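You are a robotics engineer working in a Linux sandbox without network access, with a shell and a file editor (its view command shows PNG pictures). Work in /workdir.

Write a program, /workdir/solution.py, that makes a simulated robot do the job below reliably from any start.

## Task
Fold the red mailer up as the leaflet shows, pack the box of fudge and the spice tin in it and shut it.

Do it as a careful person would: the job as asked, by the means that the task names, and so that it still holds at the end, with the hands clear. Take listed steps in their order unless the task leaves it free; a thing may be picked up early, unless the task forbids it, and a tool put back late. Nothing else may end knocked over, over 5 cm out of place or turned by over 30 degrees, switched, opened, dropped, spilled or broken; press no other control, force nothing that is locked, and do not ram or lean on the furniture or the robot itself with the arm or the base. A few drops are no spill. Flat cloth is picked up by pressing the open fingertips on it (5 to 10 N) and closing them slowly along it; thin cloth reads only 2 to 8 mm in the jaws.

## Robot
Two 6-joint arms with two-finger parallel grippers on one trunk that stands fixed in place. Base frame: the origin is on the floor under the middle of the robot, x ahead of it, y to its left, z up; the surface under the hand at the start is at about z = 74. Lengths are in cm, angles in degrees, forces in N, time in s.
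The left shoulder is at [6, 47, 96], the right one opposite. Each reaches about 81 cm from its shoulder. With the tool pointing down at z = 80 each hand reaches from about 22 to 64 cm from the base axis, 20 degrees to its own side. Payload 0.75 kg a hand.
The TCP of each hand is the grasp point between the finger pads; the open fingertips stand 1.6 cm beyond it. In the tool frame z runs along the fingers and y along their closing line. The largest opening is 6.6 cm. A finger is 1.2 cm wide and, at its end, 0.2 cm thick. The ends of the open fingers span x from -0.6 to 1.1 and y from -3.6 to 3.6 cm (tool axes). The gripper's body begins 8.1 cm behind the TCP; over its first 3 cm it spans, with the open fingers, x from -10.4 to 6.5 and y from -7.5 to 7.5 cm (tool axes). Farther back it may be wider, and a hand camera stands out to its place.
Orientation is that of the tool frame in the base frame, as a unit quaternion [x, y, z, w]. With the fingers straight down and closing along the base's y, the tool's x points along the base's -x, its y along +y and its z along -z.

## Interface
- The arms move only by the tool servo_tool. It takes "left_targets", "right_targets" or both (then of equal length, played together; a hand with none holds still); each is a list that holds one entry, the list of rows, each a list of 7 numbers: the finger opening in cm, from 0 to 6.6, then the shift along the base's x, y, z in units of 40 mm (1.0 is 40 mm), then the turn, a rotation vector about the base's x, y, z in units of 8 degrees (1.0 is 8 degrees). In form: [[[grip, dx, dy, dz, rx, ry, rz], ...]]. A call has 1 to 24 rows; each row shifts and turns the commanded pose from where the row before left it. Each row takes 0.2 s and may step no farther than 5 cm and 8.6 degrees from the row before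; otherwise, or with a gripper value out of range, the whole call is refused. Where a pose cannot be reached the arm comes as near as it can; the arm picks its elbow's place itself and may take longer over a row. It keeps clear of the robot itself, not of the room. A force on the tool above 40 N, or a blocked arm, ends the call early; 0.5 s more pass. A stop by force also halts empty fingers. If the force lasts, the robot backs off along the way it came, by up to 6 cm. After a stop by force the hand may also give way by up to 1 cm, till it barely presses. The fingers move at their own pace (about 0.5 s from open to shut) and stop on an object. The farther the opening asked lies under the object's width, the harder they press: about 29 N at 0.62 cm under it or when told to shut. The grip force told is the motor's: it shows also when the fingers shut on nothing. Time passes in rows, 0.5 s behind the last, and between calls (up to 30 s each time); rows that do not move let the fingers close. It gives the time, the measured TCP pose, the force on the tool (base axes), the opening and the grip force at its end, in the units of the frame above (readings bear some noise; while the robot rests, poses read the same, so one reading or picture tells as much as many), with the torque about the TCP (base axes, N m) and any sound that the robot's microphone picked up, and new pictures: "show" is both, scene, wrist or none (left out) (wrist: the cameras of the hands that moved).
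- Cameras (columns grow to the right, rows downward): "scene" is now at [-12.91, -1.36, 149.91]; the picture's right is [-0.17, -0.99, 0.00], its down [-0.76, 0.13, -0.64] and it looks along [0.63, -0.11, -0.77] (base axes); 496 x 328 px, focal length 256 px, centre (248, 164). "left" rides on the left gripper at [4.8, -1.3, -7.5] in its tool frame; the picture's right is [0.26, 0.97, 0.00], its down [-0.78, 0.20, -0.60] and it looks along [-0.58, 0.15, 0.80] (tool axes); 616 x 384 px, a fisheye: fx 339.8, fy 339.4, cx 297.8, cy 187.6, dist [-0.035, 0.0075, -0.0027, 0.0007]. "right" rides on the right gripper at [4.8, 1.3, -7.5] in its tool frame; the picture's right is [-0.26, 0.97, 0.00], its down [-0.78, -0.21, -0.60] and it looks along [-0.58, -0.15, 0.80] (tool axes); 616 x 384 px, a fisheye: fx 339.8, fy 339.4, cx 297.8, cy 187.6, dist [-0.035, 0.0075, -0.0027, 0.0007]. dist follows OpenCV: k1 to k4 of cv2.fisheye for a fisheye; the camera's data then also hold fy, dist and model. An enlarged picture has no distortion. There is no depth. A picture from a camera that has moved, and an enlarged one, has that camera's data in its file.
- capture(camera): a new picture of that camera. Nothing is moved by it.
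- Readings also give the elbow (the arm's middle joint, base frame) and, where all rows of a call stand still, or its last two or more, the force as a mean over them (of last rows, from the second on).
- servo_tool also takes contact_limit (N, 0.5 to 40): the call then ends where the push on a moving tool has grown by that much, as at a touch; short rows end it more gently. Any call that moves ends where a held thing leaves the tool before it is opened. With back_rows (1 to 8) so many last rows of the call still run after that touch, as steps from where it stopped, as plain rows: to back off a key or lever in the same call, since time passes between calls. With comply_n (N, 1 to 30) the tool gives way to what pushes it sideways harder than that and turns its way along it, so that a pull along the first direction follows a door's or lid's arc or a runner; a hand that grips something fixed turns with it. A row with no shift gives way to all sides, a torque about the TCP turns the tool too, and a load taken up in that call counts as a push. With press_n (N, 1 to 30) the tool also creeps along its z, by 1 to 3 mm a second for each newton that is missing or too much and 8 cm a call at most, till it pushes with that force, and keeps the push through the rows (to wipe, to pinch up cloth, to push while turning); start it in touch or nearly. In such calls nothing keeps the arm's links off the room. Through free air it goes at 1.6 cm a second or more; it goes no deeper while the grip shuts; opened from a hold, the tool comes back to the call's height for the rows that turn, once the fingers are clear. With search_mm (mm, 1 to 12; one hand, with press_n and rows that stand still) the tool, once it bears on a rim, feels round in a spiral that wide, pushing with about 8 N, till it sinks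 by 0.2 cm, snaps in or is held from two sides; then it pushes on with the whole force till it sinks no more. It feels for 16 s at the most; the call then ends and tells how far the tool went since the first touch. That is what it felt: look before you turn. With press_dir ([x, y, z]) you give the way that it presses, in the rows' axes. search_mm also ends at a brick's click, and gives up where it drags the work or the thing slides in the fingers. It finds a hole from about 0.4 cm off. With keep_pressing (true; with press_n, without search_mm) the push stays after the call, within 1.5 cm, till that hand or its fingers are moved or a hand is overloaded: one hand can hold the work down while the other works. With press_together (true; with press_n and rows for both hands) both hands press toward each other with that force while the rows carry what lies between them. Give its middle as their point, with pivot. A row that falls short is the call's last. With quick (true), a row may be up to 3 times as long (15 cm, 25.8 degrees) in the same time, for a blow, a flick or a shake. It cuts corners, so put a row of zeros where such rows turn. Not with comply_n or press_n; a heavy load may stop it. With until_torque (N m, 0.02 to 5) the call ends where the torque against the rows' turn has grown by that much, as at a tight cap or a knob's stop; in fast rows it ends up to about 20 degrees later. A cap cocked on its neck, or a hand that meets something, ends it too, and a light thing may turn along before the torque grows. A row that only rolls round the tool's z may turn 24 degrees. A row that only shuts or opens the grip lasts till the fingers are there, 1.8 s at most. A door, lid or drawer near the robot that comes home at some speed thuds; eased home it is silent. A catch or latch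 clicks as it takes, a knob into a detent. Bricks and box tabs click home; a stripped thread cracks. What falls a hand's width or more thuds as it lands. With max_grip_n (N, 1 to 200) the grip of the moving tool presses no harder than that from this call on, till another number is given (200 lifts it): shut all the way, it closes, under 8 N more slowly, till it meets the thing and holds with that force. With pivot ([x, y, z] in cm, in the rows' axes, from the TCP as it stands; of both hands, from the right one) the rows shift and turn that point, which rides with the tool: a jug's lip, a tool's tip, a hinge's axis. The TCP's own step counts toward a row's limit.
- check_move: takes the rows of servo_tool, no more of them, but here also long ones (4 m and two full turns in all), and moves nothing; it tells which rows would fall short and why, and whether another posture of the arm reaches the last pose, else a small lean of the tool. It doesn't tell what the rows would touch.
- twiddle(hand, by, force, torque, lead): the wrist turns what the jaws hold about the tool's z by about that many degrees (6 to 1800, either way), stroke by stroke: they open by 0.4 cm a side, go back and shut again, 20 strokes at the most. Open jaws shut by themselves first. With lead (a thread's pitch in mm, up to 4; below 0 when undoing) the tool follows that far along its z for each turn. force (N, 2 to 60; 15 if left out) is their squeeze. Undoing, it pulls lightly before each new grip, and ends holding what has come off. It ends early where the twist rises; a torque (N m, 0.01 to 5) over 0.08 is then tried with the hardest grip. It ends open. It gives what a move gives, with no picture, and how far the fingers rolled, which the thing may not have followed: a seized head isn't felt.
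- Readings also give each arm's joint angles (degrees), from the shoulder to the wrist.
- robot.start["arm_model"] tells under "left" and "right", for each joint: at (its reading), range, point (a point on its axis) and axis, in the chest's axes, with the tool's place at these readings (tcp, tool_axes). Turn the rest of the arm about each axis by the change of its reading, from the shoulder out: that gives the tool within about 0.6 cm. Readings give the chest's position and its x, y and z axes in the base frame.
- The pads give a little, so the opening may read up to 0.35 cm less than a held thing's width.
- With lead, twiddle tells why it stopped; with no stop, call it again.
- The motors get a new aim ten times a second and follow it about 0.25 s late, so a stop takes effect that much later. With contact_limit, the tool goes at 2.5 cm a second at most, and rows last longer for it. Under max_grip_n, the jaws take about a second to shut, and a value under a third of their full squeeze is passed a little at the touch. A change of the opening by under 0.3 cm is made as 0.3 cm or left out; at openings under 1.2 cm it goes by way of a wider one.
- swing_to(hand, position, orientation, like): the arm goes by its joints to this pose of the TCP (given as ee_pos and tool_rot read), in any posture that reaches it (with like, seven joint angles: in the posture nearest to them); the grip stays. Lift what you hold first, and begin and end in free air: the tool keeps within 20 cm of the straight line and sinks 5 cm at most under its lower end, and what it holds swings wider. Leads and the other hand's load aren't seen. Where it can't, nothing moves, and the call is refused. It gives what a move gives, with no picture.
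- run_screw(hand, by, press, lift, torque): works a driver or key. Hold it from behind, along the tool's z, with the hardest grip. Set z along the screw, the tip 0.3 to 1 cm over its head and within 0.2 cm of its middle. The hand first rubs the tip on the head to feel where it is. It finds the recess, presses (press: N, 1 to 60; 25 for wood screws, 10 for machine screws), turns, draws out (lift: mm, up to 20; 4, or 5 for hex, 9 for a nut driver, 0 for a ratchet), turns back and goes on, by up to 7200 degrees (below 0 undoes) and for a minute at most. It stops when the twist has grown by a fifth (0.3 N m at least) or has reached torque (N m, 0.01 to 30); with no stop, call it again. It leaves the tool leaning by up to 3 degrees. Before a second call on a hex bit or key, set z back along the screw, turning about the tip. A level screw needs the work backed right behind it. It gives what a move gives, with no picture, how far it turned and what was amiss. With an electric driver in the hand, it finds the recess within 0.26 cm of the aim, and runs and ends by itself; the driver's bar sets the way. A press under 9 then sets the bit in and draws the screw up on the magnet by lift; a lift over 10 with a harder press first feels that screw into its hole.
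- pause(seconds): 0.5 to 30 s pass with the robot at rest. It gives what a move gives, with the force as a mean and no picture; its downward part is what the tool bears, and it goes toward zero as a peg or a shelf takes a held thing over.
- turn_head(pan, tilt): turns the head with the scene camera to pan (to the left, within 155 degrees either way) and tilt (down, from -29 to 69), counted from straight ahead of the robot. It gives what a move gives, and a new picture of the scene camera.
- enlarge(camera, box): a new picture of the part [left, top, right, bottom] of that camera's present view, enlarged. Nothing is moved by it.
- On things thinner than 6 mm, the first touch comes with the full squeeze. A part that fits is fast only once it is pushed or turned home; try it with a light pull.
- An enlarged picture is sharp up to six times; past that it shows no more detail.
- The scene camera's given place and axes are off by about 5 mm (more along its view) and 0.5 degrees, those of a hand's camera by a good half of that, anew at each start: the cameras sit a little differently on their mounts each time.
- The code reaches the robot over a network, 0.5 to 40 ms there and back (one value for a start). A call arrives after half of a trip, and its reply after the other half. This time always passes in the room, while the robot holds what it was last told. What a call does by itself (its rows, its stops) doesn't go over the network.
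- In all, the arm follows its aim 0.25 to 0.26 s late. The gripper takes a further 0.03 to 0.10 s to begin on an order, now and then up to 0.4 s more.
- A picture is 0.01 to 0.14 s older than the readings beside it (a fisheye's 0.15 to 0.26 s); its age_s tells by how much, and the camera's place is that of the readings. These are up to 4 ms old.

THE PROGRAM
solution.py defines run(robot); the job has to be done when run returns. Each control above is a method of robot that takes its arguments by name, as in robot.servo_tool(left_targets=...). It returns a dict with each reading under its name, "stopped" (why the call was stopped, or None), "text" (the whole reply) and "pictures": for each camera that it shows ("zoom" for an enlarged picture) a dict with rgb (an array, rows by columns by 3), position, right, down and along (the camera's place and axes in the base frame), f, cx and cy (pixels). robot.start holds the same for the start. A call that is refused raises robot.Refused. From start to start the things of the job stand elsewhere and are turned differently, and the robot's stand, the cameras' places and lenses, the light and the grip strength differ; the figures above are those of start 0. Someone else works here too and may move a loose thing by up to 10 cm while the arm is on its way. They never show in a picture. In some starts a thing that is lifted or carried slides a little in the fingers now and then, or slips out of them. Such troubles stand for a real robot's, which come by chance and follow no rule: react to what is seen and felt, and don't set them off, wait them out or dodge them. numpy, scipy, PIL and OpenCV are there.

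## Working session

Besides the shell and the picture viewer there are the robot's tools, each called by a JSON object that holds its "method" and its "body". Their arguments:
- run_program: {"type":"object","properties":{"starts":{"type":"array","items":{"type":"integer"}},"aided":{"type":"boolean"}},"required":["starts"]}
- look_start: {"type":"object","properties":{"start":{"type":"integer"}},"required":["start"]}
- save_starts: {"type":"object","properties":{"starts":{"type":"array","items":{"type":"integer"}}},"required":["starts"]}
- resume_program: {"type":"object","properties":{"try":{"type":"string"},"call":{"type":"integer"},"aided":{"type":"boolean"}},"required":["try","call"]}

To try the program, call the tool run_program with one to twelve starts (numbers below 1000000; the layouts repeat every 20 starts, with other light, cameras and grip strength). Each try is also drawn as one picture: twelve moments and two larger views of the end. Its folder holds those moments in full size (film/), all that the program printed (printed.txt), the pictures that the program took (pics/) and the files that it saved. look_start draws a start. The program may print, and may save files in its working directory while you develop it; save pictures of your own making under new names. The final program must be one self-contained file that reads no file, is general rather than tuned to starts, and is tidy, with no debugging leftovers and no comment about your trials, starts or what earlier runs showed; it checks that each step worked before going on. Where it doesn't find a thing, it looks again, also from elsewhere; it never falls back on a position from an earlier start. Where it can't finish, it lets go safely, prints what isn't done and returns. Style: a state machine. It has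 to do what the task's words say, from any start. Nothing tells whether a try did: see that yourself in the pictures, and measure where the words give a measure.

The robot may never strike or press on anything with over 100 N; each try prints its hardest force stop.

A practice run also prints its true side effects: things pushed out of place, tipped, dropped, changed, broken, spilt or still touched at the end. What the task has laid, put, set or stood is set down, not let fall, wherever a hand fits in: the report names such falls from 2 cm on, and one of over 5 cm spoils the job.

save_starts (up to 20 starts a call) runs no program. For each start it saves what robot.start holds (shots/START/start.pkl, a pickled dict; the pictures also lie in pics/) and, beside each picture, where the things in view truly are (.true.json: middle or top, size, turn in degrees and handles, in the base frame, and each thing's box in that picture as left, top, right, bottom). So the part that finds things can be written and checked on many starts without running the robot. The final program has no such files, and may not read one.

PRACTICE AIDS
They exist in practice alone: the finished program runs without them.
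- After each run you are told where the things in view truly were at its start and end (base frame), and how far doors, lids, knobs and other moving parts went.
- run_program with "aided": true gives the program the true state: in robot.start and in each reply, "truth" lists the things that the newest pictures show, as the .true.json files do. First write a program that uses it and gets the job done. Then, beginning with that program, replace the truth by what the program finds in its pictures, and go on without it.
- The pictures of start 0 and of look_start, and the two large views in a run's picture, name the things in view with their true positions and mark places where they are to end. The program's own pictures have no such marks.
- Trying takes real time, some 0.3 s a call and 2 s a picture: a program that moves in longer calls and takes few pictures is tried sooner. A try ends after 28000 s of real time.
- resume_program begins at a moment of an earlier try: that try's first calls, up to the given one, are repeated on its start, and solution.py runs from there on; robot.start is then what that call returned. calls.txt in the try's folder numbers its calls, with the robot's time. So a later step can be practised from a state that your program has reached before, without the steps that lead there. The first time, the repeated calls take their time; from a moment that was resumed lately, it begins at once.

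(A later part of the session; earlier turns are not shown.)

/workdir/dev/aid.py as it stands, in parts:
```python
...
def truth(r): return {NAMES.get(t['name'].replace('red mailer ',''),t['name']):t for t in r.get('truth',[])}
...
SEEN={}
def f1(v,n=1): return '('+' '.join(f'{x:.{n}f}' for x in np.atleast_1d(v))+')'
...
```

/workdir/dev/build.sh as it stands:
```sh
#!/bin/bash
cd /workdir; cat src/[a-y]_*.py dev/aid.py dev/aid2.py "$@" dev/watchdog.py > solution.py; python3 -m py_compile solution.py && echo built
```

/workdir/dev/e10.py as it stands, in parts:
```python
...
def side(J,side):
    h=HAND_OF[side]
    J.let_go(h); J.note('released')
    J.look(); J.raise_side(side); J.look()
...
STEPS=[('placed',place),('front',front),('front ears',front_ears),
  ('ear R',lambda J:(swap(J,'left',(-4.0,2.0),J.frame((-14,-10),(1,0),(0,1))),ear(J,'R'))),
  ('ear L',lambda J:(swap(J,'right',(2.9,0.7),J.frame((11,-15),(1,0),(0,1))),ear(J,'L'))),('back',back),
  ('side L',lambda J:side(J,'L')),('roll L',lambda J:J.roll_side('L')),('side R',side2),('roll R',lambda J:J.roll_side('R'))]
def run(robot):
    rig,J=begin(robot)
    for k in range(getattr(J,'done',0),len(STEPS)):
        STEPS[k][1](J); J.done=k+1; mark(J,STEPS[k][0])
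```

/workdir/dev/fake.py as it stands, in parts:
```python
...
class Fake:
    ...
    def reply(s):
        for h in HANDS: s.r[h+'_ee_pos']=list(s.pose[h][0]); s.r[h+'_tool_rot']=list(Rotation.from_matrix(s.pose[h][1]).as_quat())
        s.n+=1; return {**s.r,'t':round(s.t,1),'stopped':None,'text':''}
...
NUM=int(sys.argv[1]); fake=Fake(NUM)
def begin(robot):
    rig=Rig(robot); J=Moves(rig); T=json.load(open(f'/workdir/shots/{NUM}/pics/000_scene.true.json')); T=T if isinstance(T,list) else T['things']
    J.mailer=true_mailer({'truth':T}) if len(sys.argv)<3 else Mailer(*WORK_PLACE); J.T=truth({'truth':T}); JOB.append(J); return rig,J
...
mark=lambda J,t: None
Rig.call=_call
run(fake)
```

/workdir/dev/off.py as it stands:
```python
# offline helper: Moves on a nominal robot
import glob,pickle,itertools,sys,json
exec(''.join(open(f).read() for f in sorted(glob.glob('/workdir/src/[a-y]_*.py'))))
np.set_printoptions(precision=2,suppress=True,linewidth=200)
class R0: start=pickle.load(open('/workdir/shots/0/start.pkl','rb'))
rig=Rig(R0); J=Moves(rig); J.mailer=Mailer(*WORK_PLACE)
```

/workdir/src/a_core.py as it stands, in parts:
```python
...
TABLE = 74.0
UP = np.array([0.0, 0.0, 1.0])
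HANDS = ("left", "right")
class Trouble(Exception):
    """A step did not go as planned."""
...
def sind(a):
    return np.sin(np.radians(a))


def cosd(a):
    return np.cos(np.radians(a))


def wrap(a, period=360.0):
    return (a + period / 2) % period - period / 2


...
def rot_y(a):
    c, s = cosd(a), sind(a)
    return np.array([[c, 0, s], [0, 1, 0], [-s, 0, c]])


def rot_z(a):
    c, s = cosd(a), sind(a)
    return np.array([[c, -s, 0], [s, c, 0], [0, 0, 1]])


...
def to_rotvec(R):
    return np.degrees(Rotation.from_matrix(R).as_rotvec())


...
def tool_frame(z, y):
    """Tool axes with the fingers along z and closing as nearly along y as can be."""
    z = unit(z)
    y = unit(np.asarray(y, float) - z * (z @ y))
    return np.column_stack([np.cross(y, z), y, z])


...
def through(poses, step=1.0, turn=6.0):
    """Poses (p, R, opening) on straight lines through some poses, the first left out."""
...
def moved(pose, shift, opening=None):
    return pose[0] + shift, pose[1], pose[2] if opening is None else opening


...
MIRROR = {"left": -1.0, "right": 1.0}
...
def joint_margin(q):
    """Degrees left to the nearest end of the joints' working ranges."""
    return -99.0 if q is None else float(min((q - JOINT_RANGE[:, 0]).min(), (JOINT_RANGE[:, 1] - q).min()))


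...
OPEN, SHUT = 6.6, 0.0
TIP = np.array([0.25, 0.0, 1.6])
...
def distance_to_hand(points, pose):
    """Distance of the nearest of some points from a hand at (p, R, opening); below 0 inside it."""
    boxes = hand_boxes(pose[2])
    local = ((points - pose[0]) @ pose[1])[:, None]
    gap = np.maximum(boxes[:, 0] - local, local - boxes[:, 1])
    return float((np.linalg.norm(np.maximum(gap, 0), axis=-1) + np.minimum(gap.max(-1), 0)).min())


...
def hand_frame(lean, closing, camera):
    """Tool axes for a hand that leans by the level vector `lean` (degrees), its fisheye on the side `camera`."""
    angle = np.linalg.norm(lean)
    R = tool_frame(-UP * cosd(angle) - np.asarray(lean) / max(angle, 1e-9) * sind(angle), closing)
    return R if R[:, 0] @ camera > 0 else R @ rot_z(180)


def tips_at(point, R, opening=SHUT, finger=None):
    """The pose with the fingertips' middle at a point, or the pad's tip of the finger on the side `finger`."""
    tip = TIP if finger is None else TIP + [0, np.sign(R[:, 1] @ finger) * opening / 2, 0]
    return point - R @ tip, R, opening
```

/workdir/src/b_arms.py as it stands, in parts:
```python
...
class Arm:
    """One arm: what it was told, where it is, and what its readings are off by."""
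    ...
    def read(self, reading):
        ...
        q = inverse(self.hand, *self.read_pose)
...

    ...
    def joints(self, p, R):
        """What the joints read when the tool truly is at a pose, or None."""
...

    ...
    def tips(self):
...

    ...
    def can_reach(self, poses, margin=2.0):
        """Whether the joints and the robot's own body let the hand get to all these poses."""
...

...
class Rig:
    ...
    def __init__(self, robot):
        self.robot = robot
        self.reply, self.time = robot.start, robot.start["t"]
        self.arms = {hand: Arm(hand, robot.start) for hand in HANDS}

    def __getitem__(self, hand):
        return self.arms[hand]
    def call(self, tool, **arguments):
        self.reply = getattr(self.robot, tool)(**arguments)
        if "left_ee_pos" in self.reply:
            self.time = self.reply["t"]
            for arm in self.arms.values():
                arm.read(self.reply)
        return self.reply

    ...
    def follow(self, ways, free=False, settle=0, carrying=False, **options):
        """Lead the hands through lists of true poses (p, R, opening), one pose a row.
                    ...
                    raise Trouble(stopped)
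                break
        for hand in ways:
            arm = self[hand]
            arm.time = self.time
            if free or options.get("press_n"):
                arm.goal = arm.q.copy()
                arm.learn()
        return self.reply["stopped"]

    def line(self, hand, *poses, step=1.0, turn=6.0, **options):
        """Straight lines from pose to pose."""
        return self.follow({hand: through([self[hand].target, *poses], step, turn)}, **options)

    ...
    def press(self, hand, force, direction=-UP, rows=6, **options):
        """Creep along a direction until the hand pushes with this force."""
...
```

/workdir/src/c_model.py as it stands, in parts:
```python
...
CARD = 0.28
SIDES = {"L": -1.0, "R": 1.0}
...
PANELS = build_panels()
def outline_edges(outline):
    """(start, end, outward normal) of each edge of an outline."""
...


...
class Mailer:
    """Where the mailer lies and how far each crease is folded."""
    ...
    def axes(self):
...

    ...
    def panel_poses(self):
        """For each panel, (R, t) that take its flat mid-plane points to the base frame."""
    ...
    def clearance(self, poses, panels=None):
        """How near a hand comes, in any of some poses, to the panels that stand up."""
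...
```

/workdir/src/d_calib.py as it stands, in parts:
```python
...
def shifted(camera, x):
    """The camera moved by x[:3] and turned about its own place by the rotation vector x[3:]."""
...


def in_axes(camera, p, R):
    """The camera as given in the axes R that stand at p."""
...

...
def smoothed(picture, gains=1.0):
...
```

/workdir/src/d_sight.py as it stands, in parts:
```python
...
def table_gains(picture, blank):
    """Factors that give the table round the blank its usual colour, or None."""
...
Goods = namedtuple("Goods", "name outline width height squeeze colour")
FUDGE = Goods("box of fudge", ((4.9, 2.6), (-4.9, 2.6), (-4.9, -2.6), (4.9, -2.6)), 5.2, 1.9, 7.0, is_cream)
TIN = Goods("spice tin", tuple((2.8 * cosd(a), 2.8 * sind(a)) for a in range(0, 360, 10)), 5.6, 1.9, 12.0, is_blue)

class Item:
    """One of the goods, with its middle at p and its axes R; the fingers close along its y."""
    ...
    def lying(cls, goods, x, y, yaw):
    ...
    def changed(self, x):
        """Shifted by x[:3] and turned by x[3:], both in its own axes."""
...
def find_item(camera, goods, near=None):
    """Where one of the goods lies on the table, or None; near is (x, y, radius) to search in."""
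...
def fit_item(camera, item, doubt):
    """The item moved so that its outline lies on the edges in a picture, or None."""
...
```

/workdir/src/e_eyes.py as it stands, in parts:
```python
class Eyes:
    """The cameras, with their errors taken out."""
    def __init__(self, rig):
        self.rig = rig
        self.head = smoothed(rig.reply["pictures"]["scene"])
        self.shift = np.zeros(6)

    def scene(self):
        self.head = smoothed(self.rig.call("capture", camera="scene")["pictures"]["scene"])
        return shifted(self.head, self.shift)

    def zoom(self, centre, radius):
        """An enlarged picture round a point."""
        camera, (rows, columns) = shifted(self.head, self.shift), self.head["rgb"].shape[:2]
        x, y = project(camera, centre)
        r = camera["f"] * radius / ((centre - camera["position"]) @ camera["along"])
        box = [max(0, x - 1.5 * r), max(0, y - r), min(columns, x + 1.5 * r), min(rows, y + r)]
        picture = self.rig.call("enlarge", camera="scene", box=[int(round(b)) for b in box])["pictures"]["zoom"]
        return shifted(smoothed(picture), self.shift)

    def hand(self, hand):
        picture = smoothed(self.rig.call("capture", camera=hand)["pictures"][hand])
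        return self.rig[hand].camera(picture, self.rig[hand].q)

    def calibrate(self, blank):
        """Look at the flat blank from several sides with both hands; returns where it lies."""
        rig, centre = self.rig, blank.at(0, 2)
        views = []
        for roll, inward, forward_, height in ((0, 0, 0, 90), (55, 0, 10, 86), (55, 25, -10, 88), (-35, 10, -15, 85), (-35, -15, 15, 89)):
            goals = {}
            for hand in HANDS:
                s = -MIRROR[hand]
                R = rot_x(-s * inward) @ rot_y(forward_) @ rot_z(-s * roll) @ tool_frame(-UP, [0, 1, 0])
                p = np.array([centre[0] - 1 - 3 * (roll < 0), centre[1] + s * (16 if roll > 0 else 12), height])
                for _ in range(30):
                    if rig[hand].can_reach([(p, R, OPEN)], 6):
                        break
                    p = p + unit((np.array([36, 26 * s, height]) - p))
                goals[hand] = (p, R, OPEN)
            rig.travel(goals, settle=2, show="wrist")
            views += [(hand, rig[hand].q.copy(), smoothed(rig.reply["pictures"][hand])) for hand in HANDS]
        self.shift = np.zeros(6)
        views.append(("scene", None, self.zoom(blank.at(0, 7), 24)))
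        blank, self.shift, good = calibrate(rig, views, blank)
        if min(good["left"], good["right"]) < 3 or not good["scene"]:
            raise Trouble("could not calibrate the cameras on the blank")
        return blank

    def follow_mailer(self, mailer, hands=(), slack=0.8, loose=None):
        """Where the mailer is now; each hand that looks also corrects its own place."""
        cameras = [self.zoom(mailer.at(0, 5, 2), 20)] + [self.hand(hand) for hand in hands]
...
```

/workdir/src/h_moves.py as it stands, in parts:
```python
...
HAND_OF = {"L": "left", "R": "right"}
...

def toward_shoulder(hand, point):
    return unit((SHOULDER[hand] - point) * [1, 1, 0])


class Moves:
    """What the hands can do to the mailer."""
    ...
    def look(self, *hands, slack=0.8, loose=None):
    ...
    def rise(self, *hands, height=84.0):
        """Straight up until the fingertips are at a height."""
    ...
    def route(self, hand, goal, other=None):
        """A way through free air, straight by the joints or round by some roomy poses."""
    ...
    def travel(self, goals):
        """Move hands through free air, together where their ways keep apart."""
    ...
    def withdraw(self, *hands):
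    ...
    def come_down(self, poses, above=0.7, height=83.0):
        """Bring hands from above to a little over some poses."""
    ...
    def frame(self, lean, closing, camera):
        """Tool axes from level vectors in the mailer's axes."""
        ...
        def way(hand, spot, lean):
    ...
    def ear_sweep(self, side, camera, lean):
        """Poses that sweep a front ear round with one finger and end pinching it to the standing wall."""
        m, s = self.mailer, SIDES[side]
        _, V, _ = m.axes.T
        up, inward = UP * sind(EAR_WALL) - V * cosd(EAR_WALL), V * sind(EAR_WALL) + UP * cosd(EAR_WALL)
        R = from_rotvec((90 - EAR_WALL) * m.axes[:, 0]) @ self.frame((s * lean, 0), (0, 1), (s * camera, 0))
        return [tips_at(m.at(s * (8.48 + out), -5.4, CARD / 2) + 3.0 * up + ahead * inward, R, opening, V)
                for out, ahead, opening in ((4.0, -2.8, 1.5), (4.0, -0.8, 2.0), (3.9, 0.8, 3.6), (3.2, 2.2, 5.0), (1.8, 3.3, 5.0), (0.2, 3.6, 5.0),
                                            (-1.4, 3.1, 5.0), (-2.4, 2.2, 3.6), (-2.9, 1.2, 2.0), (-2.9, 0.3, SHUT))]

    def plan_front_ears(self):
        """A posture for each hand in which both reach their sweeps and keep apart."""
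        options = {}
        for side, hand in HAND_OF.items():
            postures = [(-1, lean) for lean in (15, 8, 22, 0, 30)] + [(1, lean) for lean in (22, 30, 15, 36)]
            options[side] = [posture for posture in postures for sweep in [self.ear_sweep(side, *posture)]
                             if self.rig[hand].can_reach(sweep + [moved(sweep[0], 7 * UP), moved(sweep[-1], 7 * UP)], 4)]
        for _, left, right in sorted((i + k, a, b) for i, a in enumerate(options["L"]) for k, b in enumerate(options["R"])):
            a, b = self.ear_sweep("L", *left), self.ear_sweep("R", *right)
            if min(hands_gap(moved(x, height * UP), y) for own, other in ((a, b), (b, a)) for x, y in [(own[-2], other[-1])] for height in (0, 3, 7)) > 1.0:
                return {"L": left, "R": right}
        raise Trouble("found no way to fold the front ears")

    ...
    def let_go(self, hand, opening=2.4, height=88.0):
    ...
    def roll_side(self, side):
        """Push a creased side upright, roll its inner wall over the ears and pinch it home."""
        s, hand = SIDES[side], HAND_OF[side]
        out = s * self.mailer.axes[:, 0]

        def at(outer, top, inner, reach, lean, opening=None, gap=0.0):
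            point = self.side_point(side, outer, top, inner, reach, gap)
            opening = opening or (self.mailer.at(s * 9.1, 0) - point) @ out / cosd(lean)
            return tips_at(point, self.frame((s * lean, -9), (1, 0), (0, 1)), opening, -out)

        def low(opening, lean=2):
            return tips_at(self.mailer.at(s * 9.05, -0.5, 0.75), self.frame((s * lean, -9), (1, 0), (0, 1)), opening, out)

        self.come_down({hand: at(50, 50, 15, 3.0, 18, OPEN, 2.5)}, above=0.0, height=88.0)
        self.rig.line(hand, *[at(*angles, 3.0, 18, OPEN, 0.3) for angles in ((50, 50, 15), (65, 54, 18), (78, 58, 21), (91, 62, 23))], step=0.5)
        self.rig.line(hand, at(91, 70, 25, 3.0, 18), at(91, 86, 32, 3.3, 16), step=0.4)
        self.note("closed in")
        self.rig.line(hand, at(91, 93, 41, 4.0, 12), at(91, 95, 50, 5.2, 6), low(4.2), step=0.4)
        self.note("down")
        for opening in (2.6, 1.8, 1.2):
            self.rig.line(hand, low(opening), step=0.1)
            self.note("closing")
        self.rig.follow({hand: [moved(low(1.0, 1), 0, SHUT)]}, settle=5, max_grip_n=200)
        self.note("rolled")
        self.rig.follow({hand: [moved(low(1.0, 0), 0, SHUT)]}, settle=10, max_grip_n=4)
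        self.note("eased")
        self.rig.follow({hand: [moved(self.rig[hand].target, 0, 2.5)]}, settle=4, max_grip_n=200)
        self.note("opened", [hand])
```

```bash
cd /workdir; cat dev/mont.py; ls runs/036_start58/pics | head -30; head -c 1500 runs/036_start58/printed.txt; head -30 runs/036_start58/log.txt | cut -c1-200
```

```text
import sys,cv2,numpy as np,os
# usage: mont.py out cols scale files...
out=sys.argv[1]; cols=int(sys.argv[2]); sc=float(sys.argv[3]); fs=sys.argv[4:]
ims=[cv2.imread(f) for f in fs]
ims=[cv2.resize(i,None,fx=sc,fy=sc,interpolation=cv2.INTER_CUBIC if sc>1 else cv2.INTER_AREA) for i in ims]
H=max(i.shape[0] for i in ims); W=max(i.shape[1] for i in ims)
rows=(len(ims)+cols-1)//cols
M=np.zeros((rows*H,cols*W,3),np.uint8)
for k,(i,f) in enumerate(zip(ims,fs)):
    cv2.putText(i,os.path.basename(f)[:-4],(3,14),0,0.5,(0,255,255),1)
    M[k//cols*H:k//cols*H+i.shape[0],k%cols*W:k%cols*W+i.shape[1]]=i
cv2.imwrite(out,M)
000_left.json
000_left.png
000_right.json
000_right.png
000_scene.json
000_scene.png
002_left.json
002_left.png
002_right.json
002_right.png
004_left.json
004_left.png
004_right.json
004_right.png
005_left.json
005_left.png
005_right.json
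005_right.png
007_left.json
007_left.png
007_right.json
007_right.png
008_left.json
008_left.png
008_right.json
008_right.png
010_zoom.json
010_zoom.png
019_zoom.json
019_zoom.png
calibrated [(array([ 0.21, -0.37,  0.17, -0.15, -0.64,  0.77]), array([-0.06, -0.11, -0.02])), (array([-0.14,  0.36, -0.34,  0.24,  0.58, -4.03]), array([0.04, 0.18, 0.02]))] 34.3355804420249 13.58952
sliding t=32.2 | l (36.96 25.11 0.40) e(0.00 0.00 0.00) F(0 6 9) g0.00 | r (36.80 -12.32 0.33) e(0.00 0.00 0.00) F(-2 4 12) g0.00 || M=(35.9, 7.7, 74.2, -93.0, 0)
sliding t=33.8 | l (36.87 24.33 0.36) e(0.00 0.00 0.00) F(1 4 10) g0.00 | r (37.11 -13.44 0.34) e(0.00 0.00 0.00) F(1 8 10) g0.00 || M=(35.9, 6.9, 74.2, -93.0, 0)
sliding t=35.0 | l (36.73 24.24 0.39) e(0.00 0.00 0.00) F(5 0 7) g0.00 | r (37.03 -13.54 0.35) e(0.00 0.00 0.00) F(5 8 8) g0.00 || M=(35.9, 6.8, 74.2, -93.0, 0)
slid t=42.2 | l (31.06 31.79 19.52) e(0.00 0.00 0.00) F(2 -2 1) g0.00 | r (31.30 -21.85 19.82) e(0.00 0.00 0.00) F(1 2 0) g0.00 || M=(35.8, 6.7, 74.2, -93.0, 0)
   look () -> 35.89 6.69 -92.5 moved 0.09 -0.01 0.5 n=[302] {} true [35.8, 6.7, 74.2] -93.0
sliding t=54.7 | l (37.27 24.78 0.39) e(0.00 0.00 0.00) F(-4 9 12) g0.00 | r (36.51 -13.11 0.33) e(0.00 0.00 0.00) F(-6 -3 12) g0.00 || M=(36.6, 6.0, 74.2, -92.0, 0)
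sliding t=56.0 | l (37.26 24.49 0.39) e(0.00 0.00 0.00) F(2 6 11) g0.00 | r (37.06 -13.37 0.36) e(0.00 0.00 0.00) F(-2 1 9) g0.00 || M=(36.8, 5.8, 74.2, -91.0, 0)
sliding t=57.2 | l (36.81 24.13 0.40) e(0.00 0.00 0.00) F(6 2 8) g0.00 | r (37.00 -13.50 0.34) e(0.00 0.00 0.00) F(1 2 2) g0.00 || M=(36.7, 5.7, 74.2, -91.0, 0)
sliding t=58.3 || M=(36.6, 5.7, 74.2, -91.0, 0)
slid t=65.6 | l (30.94 31.62 19.57) e(0.00 0.00 0.00) F(1 -2 -0) g0.00 | r (31.19 -21.77 19.81) e(0.00 0.00 0.00) F(3 2 -0) g0.00
   look () -> 36.72 5.62 -90.9 moved 0.12 -0.08 0.1 n=[292] {} true [36.6, 5.7, 74.2] -91.0
#### MARK placed t 66.7 call 42
   look () -> 36.88 5.94 -91.0 moved 0.16 0.32 -0.1 n=[241] {} true [36.8, 6.0, 74.1] -91.0
   look ('left',) -> 36.93 6.00 -91.0 moved 0.05 0.06 0.0 n=[201, 59] [-0.14 -0.19  0.2  -0.07  0.07 -0.15] {} true [36.8, 6.0, 74.1] -91.0
      risen 0.02 ahead 0.32 F (-14 12 13)
      risen 0.03 ahead 0.31 F (-11 4 4)
      risen 0.07 ahead 0.31 F (-9 0 0)
      risen 0.12 ahead 0.29 F (-10 -3 -3)
      risen 0.22 ahead 0.31 F (-11 -2 -5)
      risen 0.30 ahead 0.29 F (-11 -2 -7)
      risen 0.39 ahead 0.29 F (-10 -3 -7)
      risen 0.51 ahead 0.29 F (-13 -3 -8)
      risen 1.05 ahead 0.80 F (-10 1 -4)
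      risen 1.40 ahead 1.02 F (-9 2 -3)
      risen 1.64 ahead 1.20 F (-11 2 -2)
      risen 2.03 ahead 1.33 F (-12 3 -4)
      risen 2.94 ahead 1.27 F (-13 4 -2)
      risen 4.13 ahead 1.14 F (-12 6 1)
lifted t=95.5 | l (30.74 2.91 3.99) e(0.00 0.00 0.00) F(-12 6 1) g6.59 | r (40.95 1.30 0.41) e(0.89 -0.02 -0.05) F(4 -2 24) g0.00 || M=(38.2, 6.2, 74.1, -93.0, 0) | front 35.4
```

View /workdir/runs/037_start58/film.png

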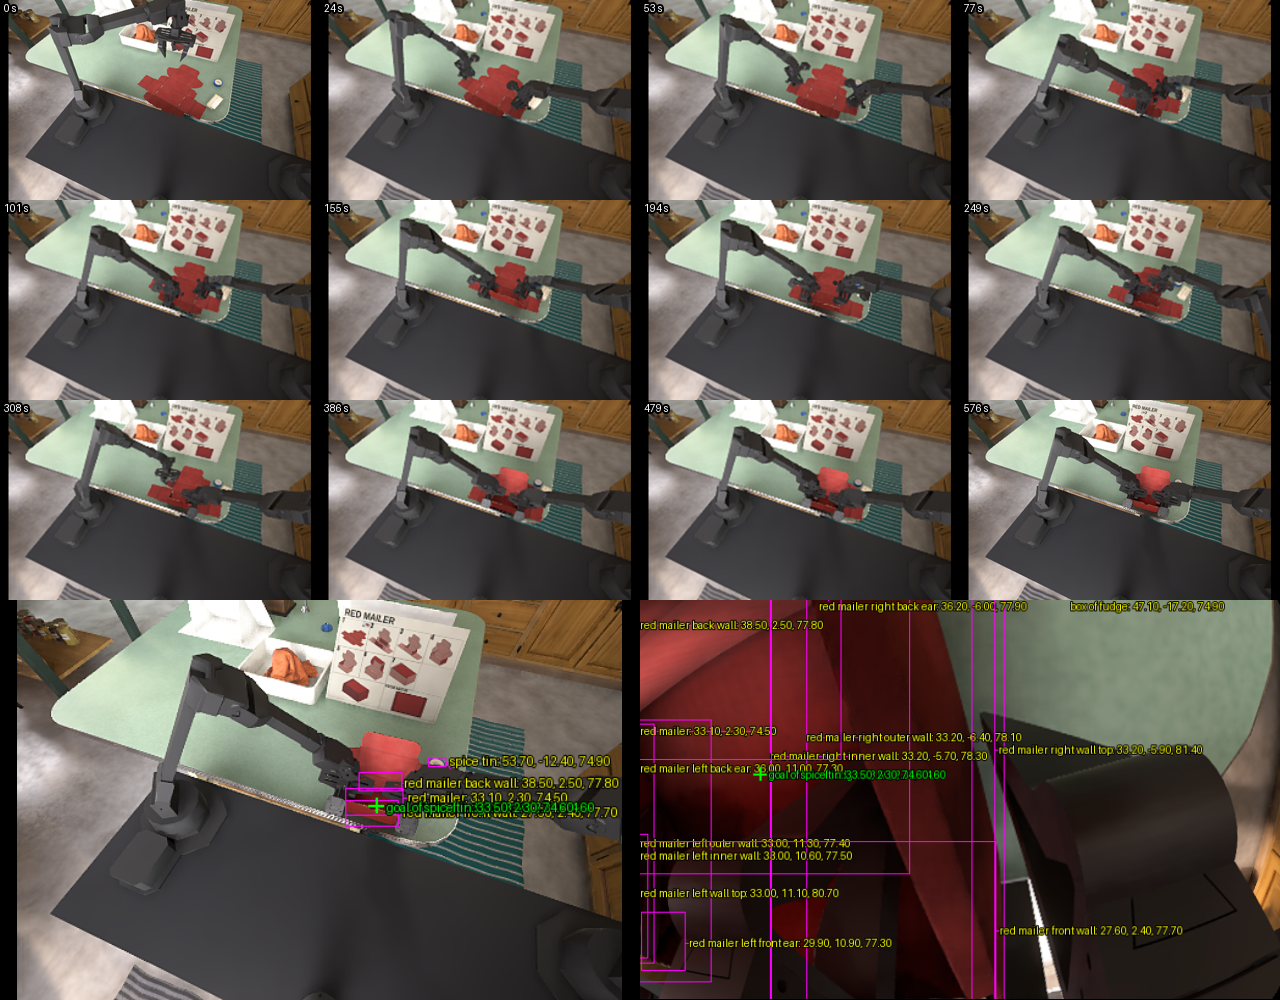

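```bash
cd /workdir; python3 - <<'E'
import re
p='src/b_arms.py'; s=open(p).read()
s=s.replace('''        self.arms = {hand: Arm(hand, robot.start) for hand in HANDS}
''','''        self.arms = {hand: Arm(hand, robot.start) for hand in HANDS}
        self.clicks = 0
''')
s=s.replace('''        if "left_ee_pos" in self.reply:
''','''        self.clicks += sum(line.count("click") for line in self.reply["text"].split("\\n") if line.startswith("heard"))
        if "left_ee_pos" in self.reply:
''')
s=s.replace('''        return self.reply["stopped"]


    def nudge''','''        return self.reply["stopped"]

    def nudge''')
open(p,'w').write(s)

p='src/e_eyes.py'; s=open(p).read()
s=s.replace('''        self.shift = np.zeros(6)

    def scene(self):
        self.head = smoothed(self.rig.call("capture", camera="scene")["pictures"]["scene"])''','''        self.shift = np.zeros(6)
        self.gains = dict.fromkeys(("scene", *HANDS), 1.0)

    def scene(self):
        self.head = smoothed(self.rig.call("capture", camera="scene")["pictures"]["scene"], self.gains["scene"])''')
s=s.replace('return shifted(smoothed(picture), self.shift)','return shifted(smoothed(picture, self.gains["scene"]), self.shift)')
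s=s.replace('picture = smoothed(self.rig.call("capture", camera=hand)["pictures"][hand])','picture = smoothed(self.rig.call("capture", camera=hand)["pictures"][hand], self.gains[hand])')
s=s.replace('''            raise Trouble("could not calibrate the cameras on the blank")
''','''            raise Trouble("could not calibrate the cameras on the blank")
        for name in self.gains:
            gains = [table_gains(picture if name == "scene" else rig[name].camera(picture, q), blank) for own, q, picture in views if own == name]
            self.gains[name] = self.gains[name] * np.median([g for g in gains if g is not None] or [np.ones(3)], 0)
''')
open(p,'w').write(s)

p='src/h_moves.py'; s=open(p).read()
s=s.replace('''def toward_shoulder(hand, point):''','''SWEEP = ((4.0, -2.8, 1.5), (4.0, -0.8, 2.0), (3.9, 0.8, 3.6), (3.2, 2.2, 5.0), (1.8, 3.3, 5.0), (0.2, 3.6, 5.0),
         (-1.4, 3.1, 5.0), (-2.4, 2.2, 3.6), (-2.9, 1.2, 2.0), (-2.9, 0.3, SHUT))


def sweep_round(crease, out, ahead, R, steps=SWEEP):
    """Poses in which one finger sweeps a panel round its crease, from `out` through `ahead`, and pinches it flat."""
    return [tips_at(crease + a * out + b * ahead, R, opening, ahead) for a, b, opening in steps]


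def toward_shoulder(hand, point):''')
old=s[s.index('        return [tips_at(m.at(s * (8.48 + out)'):s.index('    def plan_front_ears')]
s=s.replace(old,'''        return sweep_round(m.at(s * 8.48, -5.4, CARD / 2) + 3.0 * up, s * m.axes[:, 0], inward, R)

''')
old=s[s.index('        self.note("rolled")'):]
s=s.replace(old,'''        self.note("rolled")
        self.rig.follow({hand: [moved(low(1.0, 0), 0, 2.5)]}, settle=4)

    def press_tabs(self, side):
        """From astride a rolled wall: press on its top till its tabs click into the base."""
        s, hand, heard = SIDES[side], HAND_OF[side], self.rig.clicks
        self.rise(hand, height=TABLE + 8.3)
        self.look(hand)
        for u in (8.4, 8.1, 8.7):
            top = tips_at(self.mailer.at(s * u, 0, 7.0), self.frame((0, -9), (1, 0), (0, 1)), 0.6)
            self.rig.line(hand, moved(top, 1.3 * UP), free=True, settle=3)
            self.rig.line(hand, moved(top, 0.4 * UP), step=0.4, free=True)
            self.rig.press(hand, 5)
            self.note("on top")
            self.rig.press(hand, 20, rows=8)
            self.note("pressed")
            self.rise(hand, height=TABLE + 8.3)
            if self.rig.clicks > heard:
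                return
        raise Trouble(f"the tabs of the {hand} wall did not click")
''')
open(p,'w').write(s)
E
cat > src/i_pack.py <<'E'


# --------------------------------------------------------------------------
# Picking the goods up and setting them down
# --------------------------------------------------------------------------
PAD = TIP - [0.0, 0.0, 0.65]
PITCH = 13.0
PACKED = {FUDGE: (-3.3, 0.45, 9.0), TIN: (3.1, 0.4, -9.0)}


def grasp_at(item, pitch, opening=OPEN):
    """The pose with the pads beside an item's middle; the fisheye is on its +x side and the hand leans the other way."""
    R = hand_frame(-pitch * item.R[:, 0], item.R[:, 1], item.R[:, 0])
    return item.p - R @ PAD, R, opening


def turned(item, angle):
    return item.changed(np.array([0, 0, 0, 0, 0, angle]))


def item_points(item):
    outline = np.array([a + (b - a) * f for a, b, _ in outline_edges(item.goods.outline)
                        for f in np.arange(0, 1, 1 / np.ceil(np.linalg.norm(b - a)))])
    return item.p + np.concatenate([np.c_[outline, np.full(len(outline), z * item.goods.height)] for z in (-0.5, 0.5)]) @ item.R.T


class Packing(Moves):
    """Moves on the fudge and the tin."""

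    def sight(self, goods, near, radius):
        """Look for one of the goods round a point with the scene camera."""
        camera = self.eyes.zoom(np.array([*near[:2], TABLE]), radius + 5)
        item = find_item(camera, goods, (*near[:2], radius))
        return item and (fit_item(camera, item, [0.8, 0.8, 0, 0, 0, 8]) or item)

    def sight_from(self, hand, item, radius):
        """Look for an item with a hand's camera; its turn stays as near to the known one as it can."""
        camera = self.eyes.hand(hand)
        seen = find_item(camera, item.goods, (*item.p[:2], radius))
        seen = seen and fit_item(camera, seen, [0.8, 0.8, 0, 0, 0, 8])
        return seen and Item.lying(item.goods, *seen.p[:2], item.yaw + (wrap(seen.yaw - item.yaw, 180) if item.goods is FUDGE else 0))

    def plan_grasp(self, item, hands, others):
        """(hand, the item turned to suit, pitch) of the best grasp, or None."""
        options = []
        for hand in hands:
            for turn in range(0, 360, 180 if item.goods is FUDGE else 15):
                for pitch in (PITCH, 20.0, 27.0, 34.0):
                    pose = grasp_at(turned(item, turn), pitch)
                    if self.rig[hand].can_reach([pose, moved(pose, 4 * UP), moved(pose, 10 * UP)], 4):
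                        room = min([self.mailer.clearance([pose, moved(pose, 5 * UP)]) - 1] + [distance_to_hand(item_points(other), pose) for other in others])
                        ease = joint_margin(self.rig[hand].joints(*pose[:2]))
                        if room > 0.3:
                            options.append((min(room, 2.0) + min(ease, 30) / 30 - pitch / 7, hand, turn, pitch))
                        break
        if not options:
            return None
        _, hand, turn, pitch = max(options)
        return hand, turned(item, turn), pitch

    def pick(self, hand, item, pitch):
        """Take an item off the table; returns it in the tool's axes, or None if it is not there."""
        rig, arm = self.rig, self.rig[hand]
        self.come_down({hand: grasp_at(item, pitch)}, above=5.5)
        for radius, above in ((6.0, 2.6), (1.5, 2.6), (1.5, 2.6)):
            seen = self.sight_from(hand, item, radius)
            if seen is None:
                return None
            item, off = seen, grasp_at(seen, pitch)[0] - arm.pose[0]
            print("   seen", f1(item.p, 2), f1(item.yaw), "off", f1(off, 2))
            if radius < 2 and abs(off @ item.R[:, 1]) < 0.25:
                break
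            rig.line(hand, moved(grasp_at(item, pitch), above * UP), free=True, settle=1)
        rig.line(hand, moved(grasp_at(item, pitch), 0.4 * UP), step=0.5, free=True)
        self.note("astride item")
        rig.press(hand, 4)
        self.note("on table")
        if arm.tips[2] > TABLE + 1.1:
            return None
        rig.line(hand, moved(arm.pose, 0.25 * UP), free=True)
        rig.follow({hand: [moved(arm.target, 0, SHUT)]}, settle=8, max_grip_n=item.goods.squeeze)
        self.note("gripped")
        p, R, _ = arm.pose
        held = Item(item.goods, R.T @ (item.p - p) * [1, 0, 1], R.T @ item.R)
        held.p[2] = PAD[2]
        if not self.holds(hand, held):
            return None
        rig.line(hand, moved(arm.target, 2.0 * UP), free=True, carrying=True)
        return held

    def holds(self, hand, held):
        return abs(self.rig[hand].width - held.goods.width + 0.1) < 0.5

    def in_hand(self, hand, held):
        """The held item's place in the tool's axes as the hand's camera shows it."""
        if not self.holds(hand, held):
            raise Trouble(f"the {held.goods.name} slipped out of the fingers")
        camera = in_axes(self.eyes.hand(hand), *self.rig[hand].pose[:2])
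        seen = fit_item(camera, held, [0.7, 0.1, 0.3, 1.0, 7.0, 1.5])
        print("   in hand", f1(held.p, 2), "->", seen and (f1(seen.p, 2), f1(to_rotvec(held.R.T @ seen.R))))
        return seen or held

    def holding(self, held, goal, unpitch=0.0):
        """The hand's pose that brings a held item to a goal."""
        R = goal.R @ rot_y(unpitch) @ held.R.T
        return goal.p - R @ held.p, R, SHUT

    def set_down(self, hand, pose, width):
        """Lower a held item from just over a pose till it rests, and let go."""
        rig, arm = self.rig, self.rig[hand]
        rig.line(hand, moved(pose, 0.5 * UP), step=0.6, carrying=True)
        self.note("lowered")
        rig.press(hand, 4, rows=8)
        self.note("set down")
        rig.follow({hand: [moved(arm.target, 0, min(OPEN, width + 0.7))]}, settle=3, max_grip_n=200)
        self.note("released")

    def packed(self, goods, back=0.0):
        u, v, tilt = PACKED[goods]
        m = self.mailer
        return Item(goods, m.at(u, v - back, CARD + goods.height / 2 + 0.4), m.axes @ rot_y(tilt) @ rot_z(90))

    def pack(self, hand, held):
        """Carry a held item over the side wall and set it down in the box."""
        rig, arm, goods, U = self.rig, self.rig[hand], held.goods, self.mailer.axes[:, 0]
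        unpitch = next((a for a in (0, 5, 10, 15, 20, 25) for pose in [self.holding(held, self.packed(goods), a)]
                        if arm.can_reach([pose, moved(pose, 7 * UP)]) and pose[1][:, 2] @ self.mailer.axes[:, 1] < sind(19)), 0)

        def over(back):
            return moved(self.holding(held, self.packed(goods, back), unpitch), 7.3 * UP)

        beside = moved(over(2.0), (17 * MIRROR[hand] - PACKED[goods][0]) * U)
        self.rise(hand, height=TABLE + 5)
        rig.follow({hand: self.route(hand, beside)}, free=True, carrying=True)
        held = self.in_hand(hand, held)
        rig.line(hand, over(2.0), step=2.0, free=True, carrying=True)
        self.look(hand, loose={"lid": 4, "back": 2})
        held = self.in_hand(hand, held)
        rig.line(hand, over(0.0), step=0.5, carrying=True)
        self.note("over the box", [hand])
        self.set_down(hand, self.holding(held, self.packed(goods), unpitch), goods.width)
        rig.line(hand, moved(arm.pose, -3.0 * arm.pose[1][:, 2] * [0, 0, 1] + 0.45 * np.sign(PACKED[goods][2]) * U),
                 moved(arm.pose, 8.5 * UP + 1.2 * np.sign(PACKED[goods][2]) * U - 1.0 * self.mailer.axes[:, 1]), free=True)
        self.note("packed", [hand])
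E
cat > src/j_lid.py <<'E'


# --------------------------------------------------------------------------
# Shutting the lid
# --------------------------------------------------------------------------
FLAP_SPOT = -3.0
FLAP_ANGLE = 114.0


class Closing(Moves):
    """Moves on the lid, its wings and its flap."""

    def wing_sweep(self, side, steps=SWEEP):
        """The sweep of a wing, with the fingers coming nearly level from its side."""
        s, (R, t) = SIDES[side], self.mailer.panel_poses()["lid"]
        out, up, ahead = s * R[:, 0], R[:, 1], R[:, 2]
        tool = tool_frame(-out * sind(72) - up * cosd(72), ahead)
        tool = tool if tool[2, 0] < 0 else tool @ rot_z(180)
        return sweep_round(R @ [s * 7.75, 18.2, 0] + t, out, ahead, tool, steps)

    def hold_lid(self, side):
        """Pinch the standing lid from the side, over its flat wing."""
        hand = HAND_OF[side]
        ready, near, *hold = self.wing_sweep(side, ((8.5, 2.5, 5.0), (-1.8, 2.5, 5.0), (-1.8, 0.8, 1.6), (-1.8, 0.0, SHUT)))
        self.travel({hand: ready})
        self.rig.line(hand, near, step=1.5, free=True)
        self.rig.line(hand, *hold, step=0.5, settle=4)
        self.note("lid held", [hand])

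    def fold_wing(self, side):
        """Sweep a wing flat against the lid and keep it pinched there."""
        hand = HAND_OF[side]
        ready, *sweep = self.wing_sweep(side, ((8.0, -2.8, 1.5), *SWEEP))
        self.travel({hand: ready})
        self.rig.line(hand, sweep[0], step=1.5, free=True)
        for part in (sweep[:4], sweep[3:7], sweep[6:9]):
            self.rig.follow({hand: through(part, 0.8)})
            self.note("sweep")
        self.rig.line(hand, sweep[-1], step=0.5, settle=4)
        self.note("wing pinched", [hand])

    def leave_lid(self, side, steps):
        self.rig.line(HAND_OF[side], *self.wing_sweep(side, steps), step=0.9, free=True)
        self.note("lid left")

    def wedge(self, lid, reach=3.8):
        """The pose with one fingertip on the folded flap and the other on the back of the lid."""
        V, poses = self.mailer.axes[:, 1], self.mailer.changed(angles={"lid": lid, "flap": FLAP_ANGLE}).panel_poses()
        front, ridge = (R @ [FLAP_SPOT, v, -CARD / 2] + t for (R, t), v in ((poses["flap"], 22.38 + reach), (poses["lid"], 22.38)))
        R, normal = self.frame((0, -min(15.0, lid / 2)), (0, 1), (1, 0)), poses["lid"][0][:, 2]
        return tips_at(front, R, min(OPEN, abs((ridge - front) @ normal / (R[:, 1] @ normal))), -V)

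    def on_lid(self, lid, reach, lean):
        """The pose of the open hand with its rear fingertip on the lid."""
        R, t = self.mailer.changed(angles={"lid": lid}).panel_poses()["lid"]
        return tips_at(R @ [FLAP_SPOT, 11.9 + reach, -CARD / 2] + t, self.frame((0, lean), (0, 1), (1, 0)), OPEN, self.mailer.axes[:, 1])

    def fold_flap(self):
        """With the lid held: sweep the flap over and keep it and the lid in a wedge."""
        R, t = self.mailer.panel_poses()["lid"]
        sweep = sweep_round(R @ [FLAP_SPOT, 22.38, 0] + t, R[:, 1], R[:, 2], self.frame((0, 0), (0, 1), (1, 0)), ((8.0, -2.8, 1.5), *SWEEP[:6]))
        self.travel({"left": sweep[0]})
        self.rig.line("left", sweep[1], step=1.5, free=True)
        for part in (sweep[1:5], [*sweep[4:], self.wedge(self.mailer.angles["lid"])]):
            self.rig.follow({"left": through(part, 0.8)}, settle=1)
            self.note("flap")

    def hold_wall_top(self):
        """Hold the box down by its right wall, clear of the lid's way."""
        self.come_down({"right": tips_at(self.mailer.at(8.65, -1.5, 6.8), self.frame((25, 0), (1, 0), (0, 1)), 0.6)}, above=0.5)
        self.rig.press("right", 5)
        self.rig.press("right", 16, keep_pressing=True)
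        self.note("wall top held", ["right"])

    def lower_lid(self):
        for angles in (np.arange(self.mailer.angles["lid"] + 4, 30, 4), np.arange(32, 50, 4), np.arange(51, 64, 3)):
            self.rig.follow({"left": [self.wedge(a) for a in angles]})
            self.note("lowering")
        for steps in (((66, 4.9, -14), (72, 5.7, -8)), ((80, 6.4, 0), (88, 6.8, 6))):
            self.rig.line("left", *[self.on_lid(*step) for step in steps], step=0.5)
            self.note("shutting")
        self.rig.press("left", 14, rows=10)
        self.note("pressed")
        self.rig.call("pause", seconds=20)
        self.rise("left")
        self.note("shut")
E
cat > src/k_job.py <<'E'


class Job(Packing, Closing):
    pass
E
sed -i 's/J=Moves(rig)/J=Job(rig)/g' dev/aid2.py dev/off.py dev/fake.py
python3 - <<'E'
exec(open('/workdir/dev/off.py').read())
import PIL.Image
for n in ('scene','left','right'):
    d=json.load(open(f'/workdir/runs/036_start58/pics/000_{n}.json')); d['rgb']=np.array(PIL.Image.open(f'/workdir/runs/036_start58/pics/000_{n}.png').convert('RGB'))
    print(n,table_gains(smoothed(d),Mailer(34.3,13.6,-103)))
E
```

```text
scene [1.06 1.13 1.19]
left [0.88 0.93 0.98]
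right None
```

```bash
cd /workdir; python3 - <<'E'
exec(open('/workdir/dev/off.py').read())
import PIL.Image
for n in ('002_left','004_left','002_right','004_right','005_right'):
    d=json.load(open(f'/workdir/runs/036_start58/pics/{n}.json')); d['rgb']=np.array(PIL.Image.open(f'/workdir/runs/036_start58/pics/{n}.png').convert('RGB'))
    print(n,table_gains(smoothed(d),Mailer(34.3,13.6,-103)))
E
cat > dev/e20.py <<'E'
exec(open('/workdir/dev/e10.py').read().split('def run(')[0])
WALL=5000
def tabs(J):
    J.press_tabs('R'); J.let_go('left',height=84); J.note('free'); J.withdraw(*HANDS); J.look(slack=1.5,loose={'lid':5,'back':3}); J.note('box')
def pack(J,goods):
    if NUM==58: J.eyes.gains=dict(scene=np.array([1.06,1.13,1.19]),left=np.array([.88,.93,.98]),right=GR)
    things={}
    for g in (FUDGE,TIN):
        if g is goods or goods is FUDGE:
            things[g]=J.sight(g,(45,-12),22); print(g.name,things[g] and (things[g].p,things[g].yaw),J.T.get(g.name,{}).get('centre'))
    hand,item,pitch=J.plan_grasp(things[goods],['right'],[t for g,t in things.items() if g is not goods and t]); print('plan',hand,item.yaw,pitch)
    held=J.pick(hand,item,pitch); J.pack(hand,held); J.withdraw(hand); J.look(slack=1.2,loose={'lid':5,'back':3}); J.note('in')
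def wings(J):
    J.hold_lid('L'); J.look(loose={'lid':5,'back':3}); J.fold_wing('R')
    J.leave_lid('L',((-1.8,2.0,4.0),(8.0,2.0,4.0))); J.look(loose={'lid':5,'back':3}); J.fold_wing('L'); J.rig.call('pause',seconds=5)
    J.leave_lid('L',(*SWEEP[8:3:-1],(7,3,5.0))); J.look(loose={'lid':5,'back':3})
def flap(J):
    J.fold_flap(); J.leave_lid('R',(*SWEEP[8:3:-1],(7,3,5.0))); J.look(loose={'lid':5,'back':3}); J.hold_wall_top()
def shut(J):
    J.lower_lid(); J.rig.call('pause',seconds=5); J.note('later'); J.withdraw(*HANDS); J.rig.call('pause',seconds=20); J.note('end')
GR=np.array([1.,1,1])
STEPS+=[('tabs',tabs),('fudge',lambda J:pack(J,FUDGE)),('tin',lambda J:pack(J,TIN)),('wings',wings),('flap',flap),('shut',shut)]
_report=report
def report(r,tag=''):
    T=truth(r)
    for n in ('box of fudge','spice tin'):
        if n in T:
            M=(*T[n]['centre'],T[n].get('yaw'),T[n].get('tilt'))
            if SEEN.get(n)!=M: tag+=f' || {n[-3:]}={M}'; SEEN[n]=M
    _report(r,tag)
def run(robot):
    rig,J=begin(robot); J.note('begin')
    for k in range(getattr(J,'done',0),len(STEPS)):
        STEPS[k][1](J); J.done=k+1; mark(J,STEPS[k][0])
E
cat > dev/fk2.py <<'E'
# kinematic stand-in for the late steps
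import sys
sys.argv=['x','0','x']
src=open('/workdir/dev/fake.py').read().replace('\nrun(fake)','')
exec(src)
rig,J=begin(fake)
X=eval(os.environ.get('M','(33.1,2.3,-89)'))
J.mailer=Mailer(*X,{n:90.0 for n in PANELS if n.split()[0] in ('front','back','outer','top','inner')})
J.withdraw(*HANDS)
ITEMS={FUDGE:Item.lying(FUDGE,47.1,-17.2,-16),TIN:Item.lying(TIN,53.7,-12.4,0)}
Job.sight=lambda s,g,*a: ITEMS[g]
Job.sight_from=lambda s,h,i,r: i
Job.holds=lambda *a: True
Job.in_hand=lambda s,h,held: held
Eyes.hand=lambda *a: None
_fn=Moves.note
def fn(self,tag='',*a):
    L=sys._getframe(1).f_locals; A=self.mailer.angles
    _fn(self,tag+' ')
    if tag=='wing pinched': A['wing '+L['side']]=172.0
    if tag=='lid left' and A['wing '+L['side']]>100: A['wing '+L['side']]=97.0
    if tag=='flap': A['flap']=114.0
    if tag=='lowering': A['lid']=L['angles'][-1]
    if tag=='shutting': A['lid']=90.0; A['flap']=90.0
Moves.note=fn
for name,f in STEPS[-5:]: print('==',name); f(J)
E
dev/build.sh dev/e20.py && python3 dev/fk2.py 2>&1 | cut -c1-230
```

```text
002_left [0.98 1.05 1.09]
004_left [1.14 1.23 1.29]
002_right [1.03 1.1  1.14]
004_right [0.87 0.93 0.96]
005_right [0.91 0.96 1.  ]
built
== fudge
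box of fudge (array([ 47.1 , -17.2 ,  74.95]), np.float64(-16.0)) [46.4, -17.6, 74.9]
spice tin (array([ 53.7 , -12.4 ,  74.95]), np.float64(0.0)) [61.3, -19.2, 74.9]
plan right 164.0 13.0
   seen (47.10 -17.20 74.95) (164.0) off (0.00 0.00 -5.50)
   seen (47.10 -17.20 74.95) (164.0) off (0.00 0.00 -2.60)
astride item  t 11.4 calls 6 gap 9 plat 9 (31 -9 121 0 67 121) (32 52 65 10 71 44) 
on table  t 13.1 calls 7 gap 9 plat 9 (31 -9 121 0 67 121) (32 53 65 10 71 44) 
gripped  t 16.5 calls 9 gap 9 plat 9 (31 -9 121 0 67 121) (32 53 65 10 71 44) 
over the box  t 30.9 calls 15 gap 9 plat 5.7 (31 -9 121 0 67 121) (65 46 62 -9 58 -111) {'r:flap': 0.5}
lowered  t 34.0 calls 16 gap 9 plat 2.1 (31 -9 121 0 67 121) (65 52 64 -10 50 -109) {'r:flap': 0.5, 'r:lid': 0.5}
set down  t 36.1 calls 17 gap 9 plat 2.1 (31 -9 121 0 67 121) (65 52 64 -10 50 -109) {'r:lid': 0.5}
released  t 37.6 calls 18 gap 9 plat 2.1 (31 -9 121 0 67 121) (65 52 64 -10 50 -109) {'r:lid': 0.5, 'r:front ear L': 0.6, 'r:top L': 0.1, 'r:inner L': 0.1}
packed  t 40.1 calls 19 gap 9 plat 2.1 (31 -9 121 0 67 121) (66 42 67 -9 58 -110) {'r:lid': 0.5, 'r:front ear L': 0.6, 'r:top L': 0.1, 'r:inner L': 0.1}
in  t 49.7 calls 21 gap 9 plat 7.4 (31 -9 121 0 67 121) (45 3 108 0 69 135) 
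== tin
spice tin (array([ 53.7 , -12.4 ,  74.95]), np.float64(0.0)) [61.3, -19.2, 74.9]
plan right 59.99999999999999 13.0
   seen (53.70 -12.40 74.95) (60.0) off (-0.00 -0.00 -5.50)
   seen (53.70 -12.40 74.95) (60.0) off (-0.00 -0.00 -2.60)
astride item  t 57.0 calls 26 gap 9 plat 9 (31 -9 121 0 67 121) (34 53 63 7 52 150) 
on table  t 58.7 calls 27 gap 9 plat 9 (31 -9 121 0 67 121) (34 54 63 7 51 150) 
gripped  t 62.1 calls 29 gap 9 plat 9 (31 -9 121 0 67 121) (34 53 63 7 52 150) 
over the box  t 79.2 calls 36 gap 9 plat 5.7 (31 -9 121 0 67 121) (65 46 62 -16 75 -112) {'r:flap': 0.5}
lowered  t 82.3 calls 37 gap 9 plat 2.1 (31 -9 121 0 67 121) (65 52 64 -17 67 -109) {'r:flap': 0.5, 'r:lid': 0.5}
set down  t 84.4 calls 38 gap 9 plat 2.1 (31 -9 121 0 67 121) (65 52 64 -17 67 -109) {'r:lid': 0.5}
released  t 85.9 calls 39 gap 9 plat 2.1 (31 -9 121 0 67 121) (65 52 64 -17 67 -109) {'r:lid': 0.5, 'r:top R': 0.1, 'r:inner R': 0.1}
packed  t 88.4 calls 40 gap 9 plat 2.1 (31 -9 121 0 67 121) (67 46 58 -16 79 -112) {'r:lid': 0.5, 'r:top R': 0.1, 'r:inner R': 0.1}
in  t 98.0 calls 42 gap 9 plat 7.4 (31 -9 121 0 67 121) (45 3 108 0 69 135) 
== wings
lid held  t 110.0 calls 46 gap 9 plat 8.1 (30 30 116 106 58 -146) (45 3 108 0 69 135) {'l:lid': -0.1, 'l:wing L': -0.1}
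sweep  t 121.6 calls 50 gap 9 plat 9 (30 30 116 106 58 -146) (28 31 114 102 60 -144) {'r:wing R': -0.4}
sweep  t 124.1 calls 51 gap 9 plat 9 (30 30 116 106 58 -146) (35 33 110 107 56 -143) 
sweep  t 125.4 calls 52 gap 9 plat 9 (30 30 116 106 58 -146) (36 35 107 107 54 -141) {'r:wing R': 0.2}
wing pinched  t 127.1 calls 53 gap 9 plat 9 (30 30 116 106 58 -146) (36 34 107 107 54 -141) {'r:wing R': -0.4, 'r:lid': -0.4}
lid left  t 130.2 calls 54 gap 9 plat 9 (15 26 125 95 67 -150) (36 34 107 107 54 -141) {'l:lid': -0.1, 'l:wing L': -0.1}
sweep  t 134.5 calls 57 gap 9 plat 9 (22 28 121 101 63 -148) (36 34 107 107 54 -141) {'l:wing L': -0.4}
sweep  t 137.0 calls 58 gap 9 plat 9 (30 30 118 106 59 -147) (36 34 107 107 54 -141) 
sweep  t 138.3 calls 59 gap 9 plat 9 (31 31 115 107 57 -146) (36 34 107 107 54 -141) {'l:wing L': 0.2}
wing pinched  t 140.0 calls 60 gap 9 plat 9 (31 31 116 107 57 -146) (36 34 107 107 54 -141) {'l:wing L': -0.4, 'l:lid': -0.4}
lid left  t 148.5 calls 62 gap 9 plat 9 (17 26 126 97 66 -150) (36 34 107 107 54 -141) {'l:lid': -0.4, 'l:wing L': -0.4}
== flap
flap  t 161.9 calls 66 gap 7.6 plat 9 (52 37 54 -0 89 143) (36 34 107 107 54 -141) {'l:flap': -0.4}
flap  t 164.6 calls 67 gap 7.1 plat 9 (53 35 66 -0 79 144) (36 34 107 107 54 -141) {'l:lid': -0.0, 'l:flap': -0.0}
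lid left  t 168.1 calls 68 gap 7.1 plat 9 (53 35 66 -0 79 144) (23 29 119 99 63 -147) {'r:lid': -0.4, 'r:flap': 0.1, 'r:wing R': -0.4}
wall top held  t 177.2 calls 73 gap 3.9 plat 5.2 (53 35 66 -0 79 144) (51 26 107 31 31 -155) {'r:outer R': -0.0, 'r:top R': -0.2, 'r:inner R': -0.2, 'r:front ear R': 0.4}
== shut
lowering  t 179.3 calls 74 gap 3.7 plat 5.2 (62 27 85 -14 62 160) (51 26 107 31 31 -155) {'l:lid': -0.5, 'l:flap': -0.5}
lowering  t 181.0 calls 75 gap 2.7 plat 5.2 (64 28 89 -16 57 164) (51 26 107 31 31 -155) {'l:lid': -0.9, 'l:flap': -0.9}
lowering  t 182.7 calls 76 gap 2.5 plat 5.2 (65 31 91 -17 54 165) (51 26 107 31 31 -155) {'l:lid': -0.5, 'l:flap': -0.1}
shutting  t 184.2 calls 77 gap 2.5 plat 5.2 (63 31 89 -9 56 159) (51 26 107 31 31 -155) {'l:lid': -0.3, 'l:flap': 0.1, 'l:front': 0.4}
shutting  t 185.7 calls 78 gap 2.5 plat 5.2 (59 35 84 6 64 148) (51 26 107 31 31 -155) {'l:lid': 0.2}
pressed  t 188.2 calls 79 gap 2.5 plat 5.2 (59 35 84 6 64 148) (51 26 107 31 31 -155) {'l:lid': -0.3}
shut  t 209.3 calls 81 gap 2.5 plat 5.2 (59 32 83 6 68 148) (51 26 107 31 31 -155) {'l:lid': -0.3}
later  t 214.3 calls 82 gap 9 plat 9 (59 32 83 6 68 148) (51 26 107 31 31 -155) 
end  t 244.8 calls 86 gap 2.5 plat 5.2 (31 -9 121 0 67 121) (45 3 108 0 69 135) {'r:lid': 0.1, 'r:front ear R': 0.4, 'r:outer R': -0.0, 'r:top R': -0.2, 'r:inner R': -0.2, 'r:wing R': 0.1}
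```

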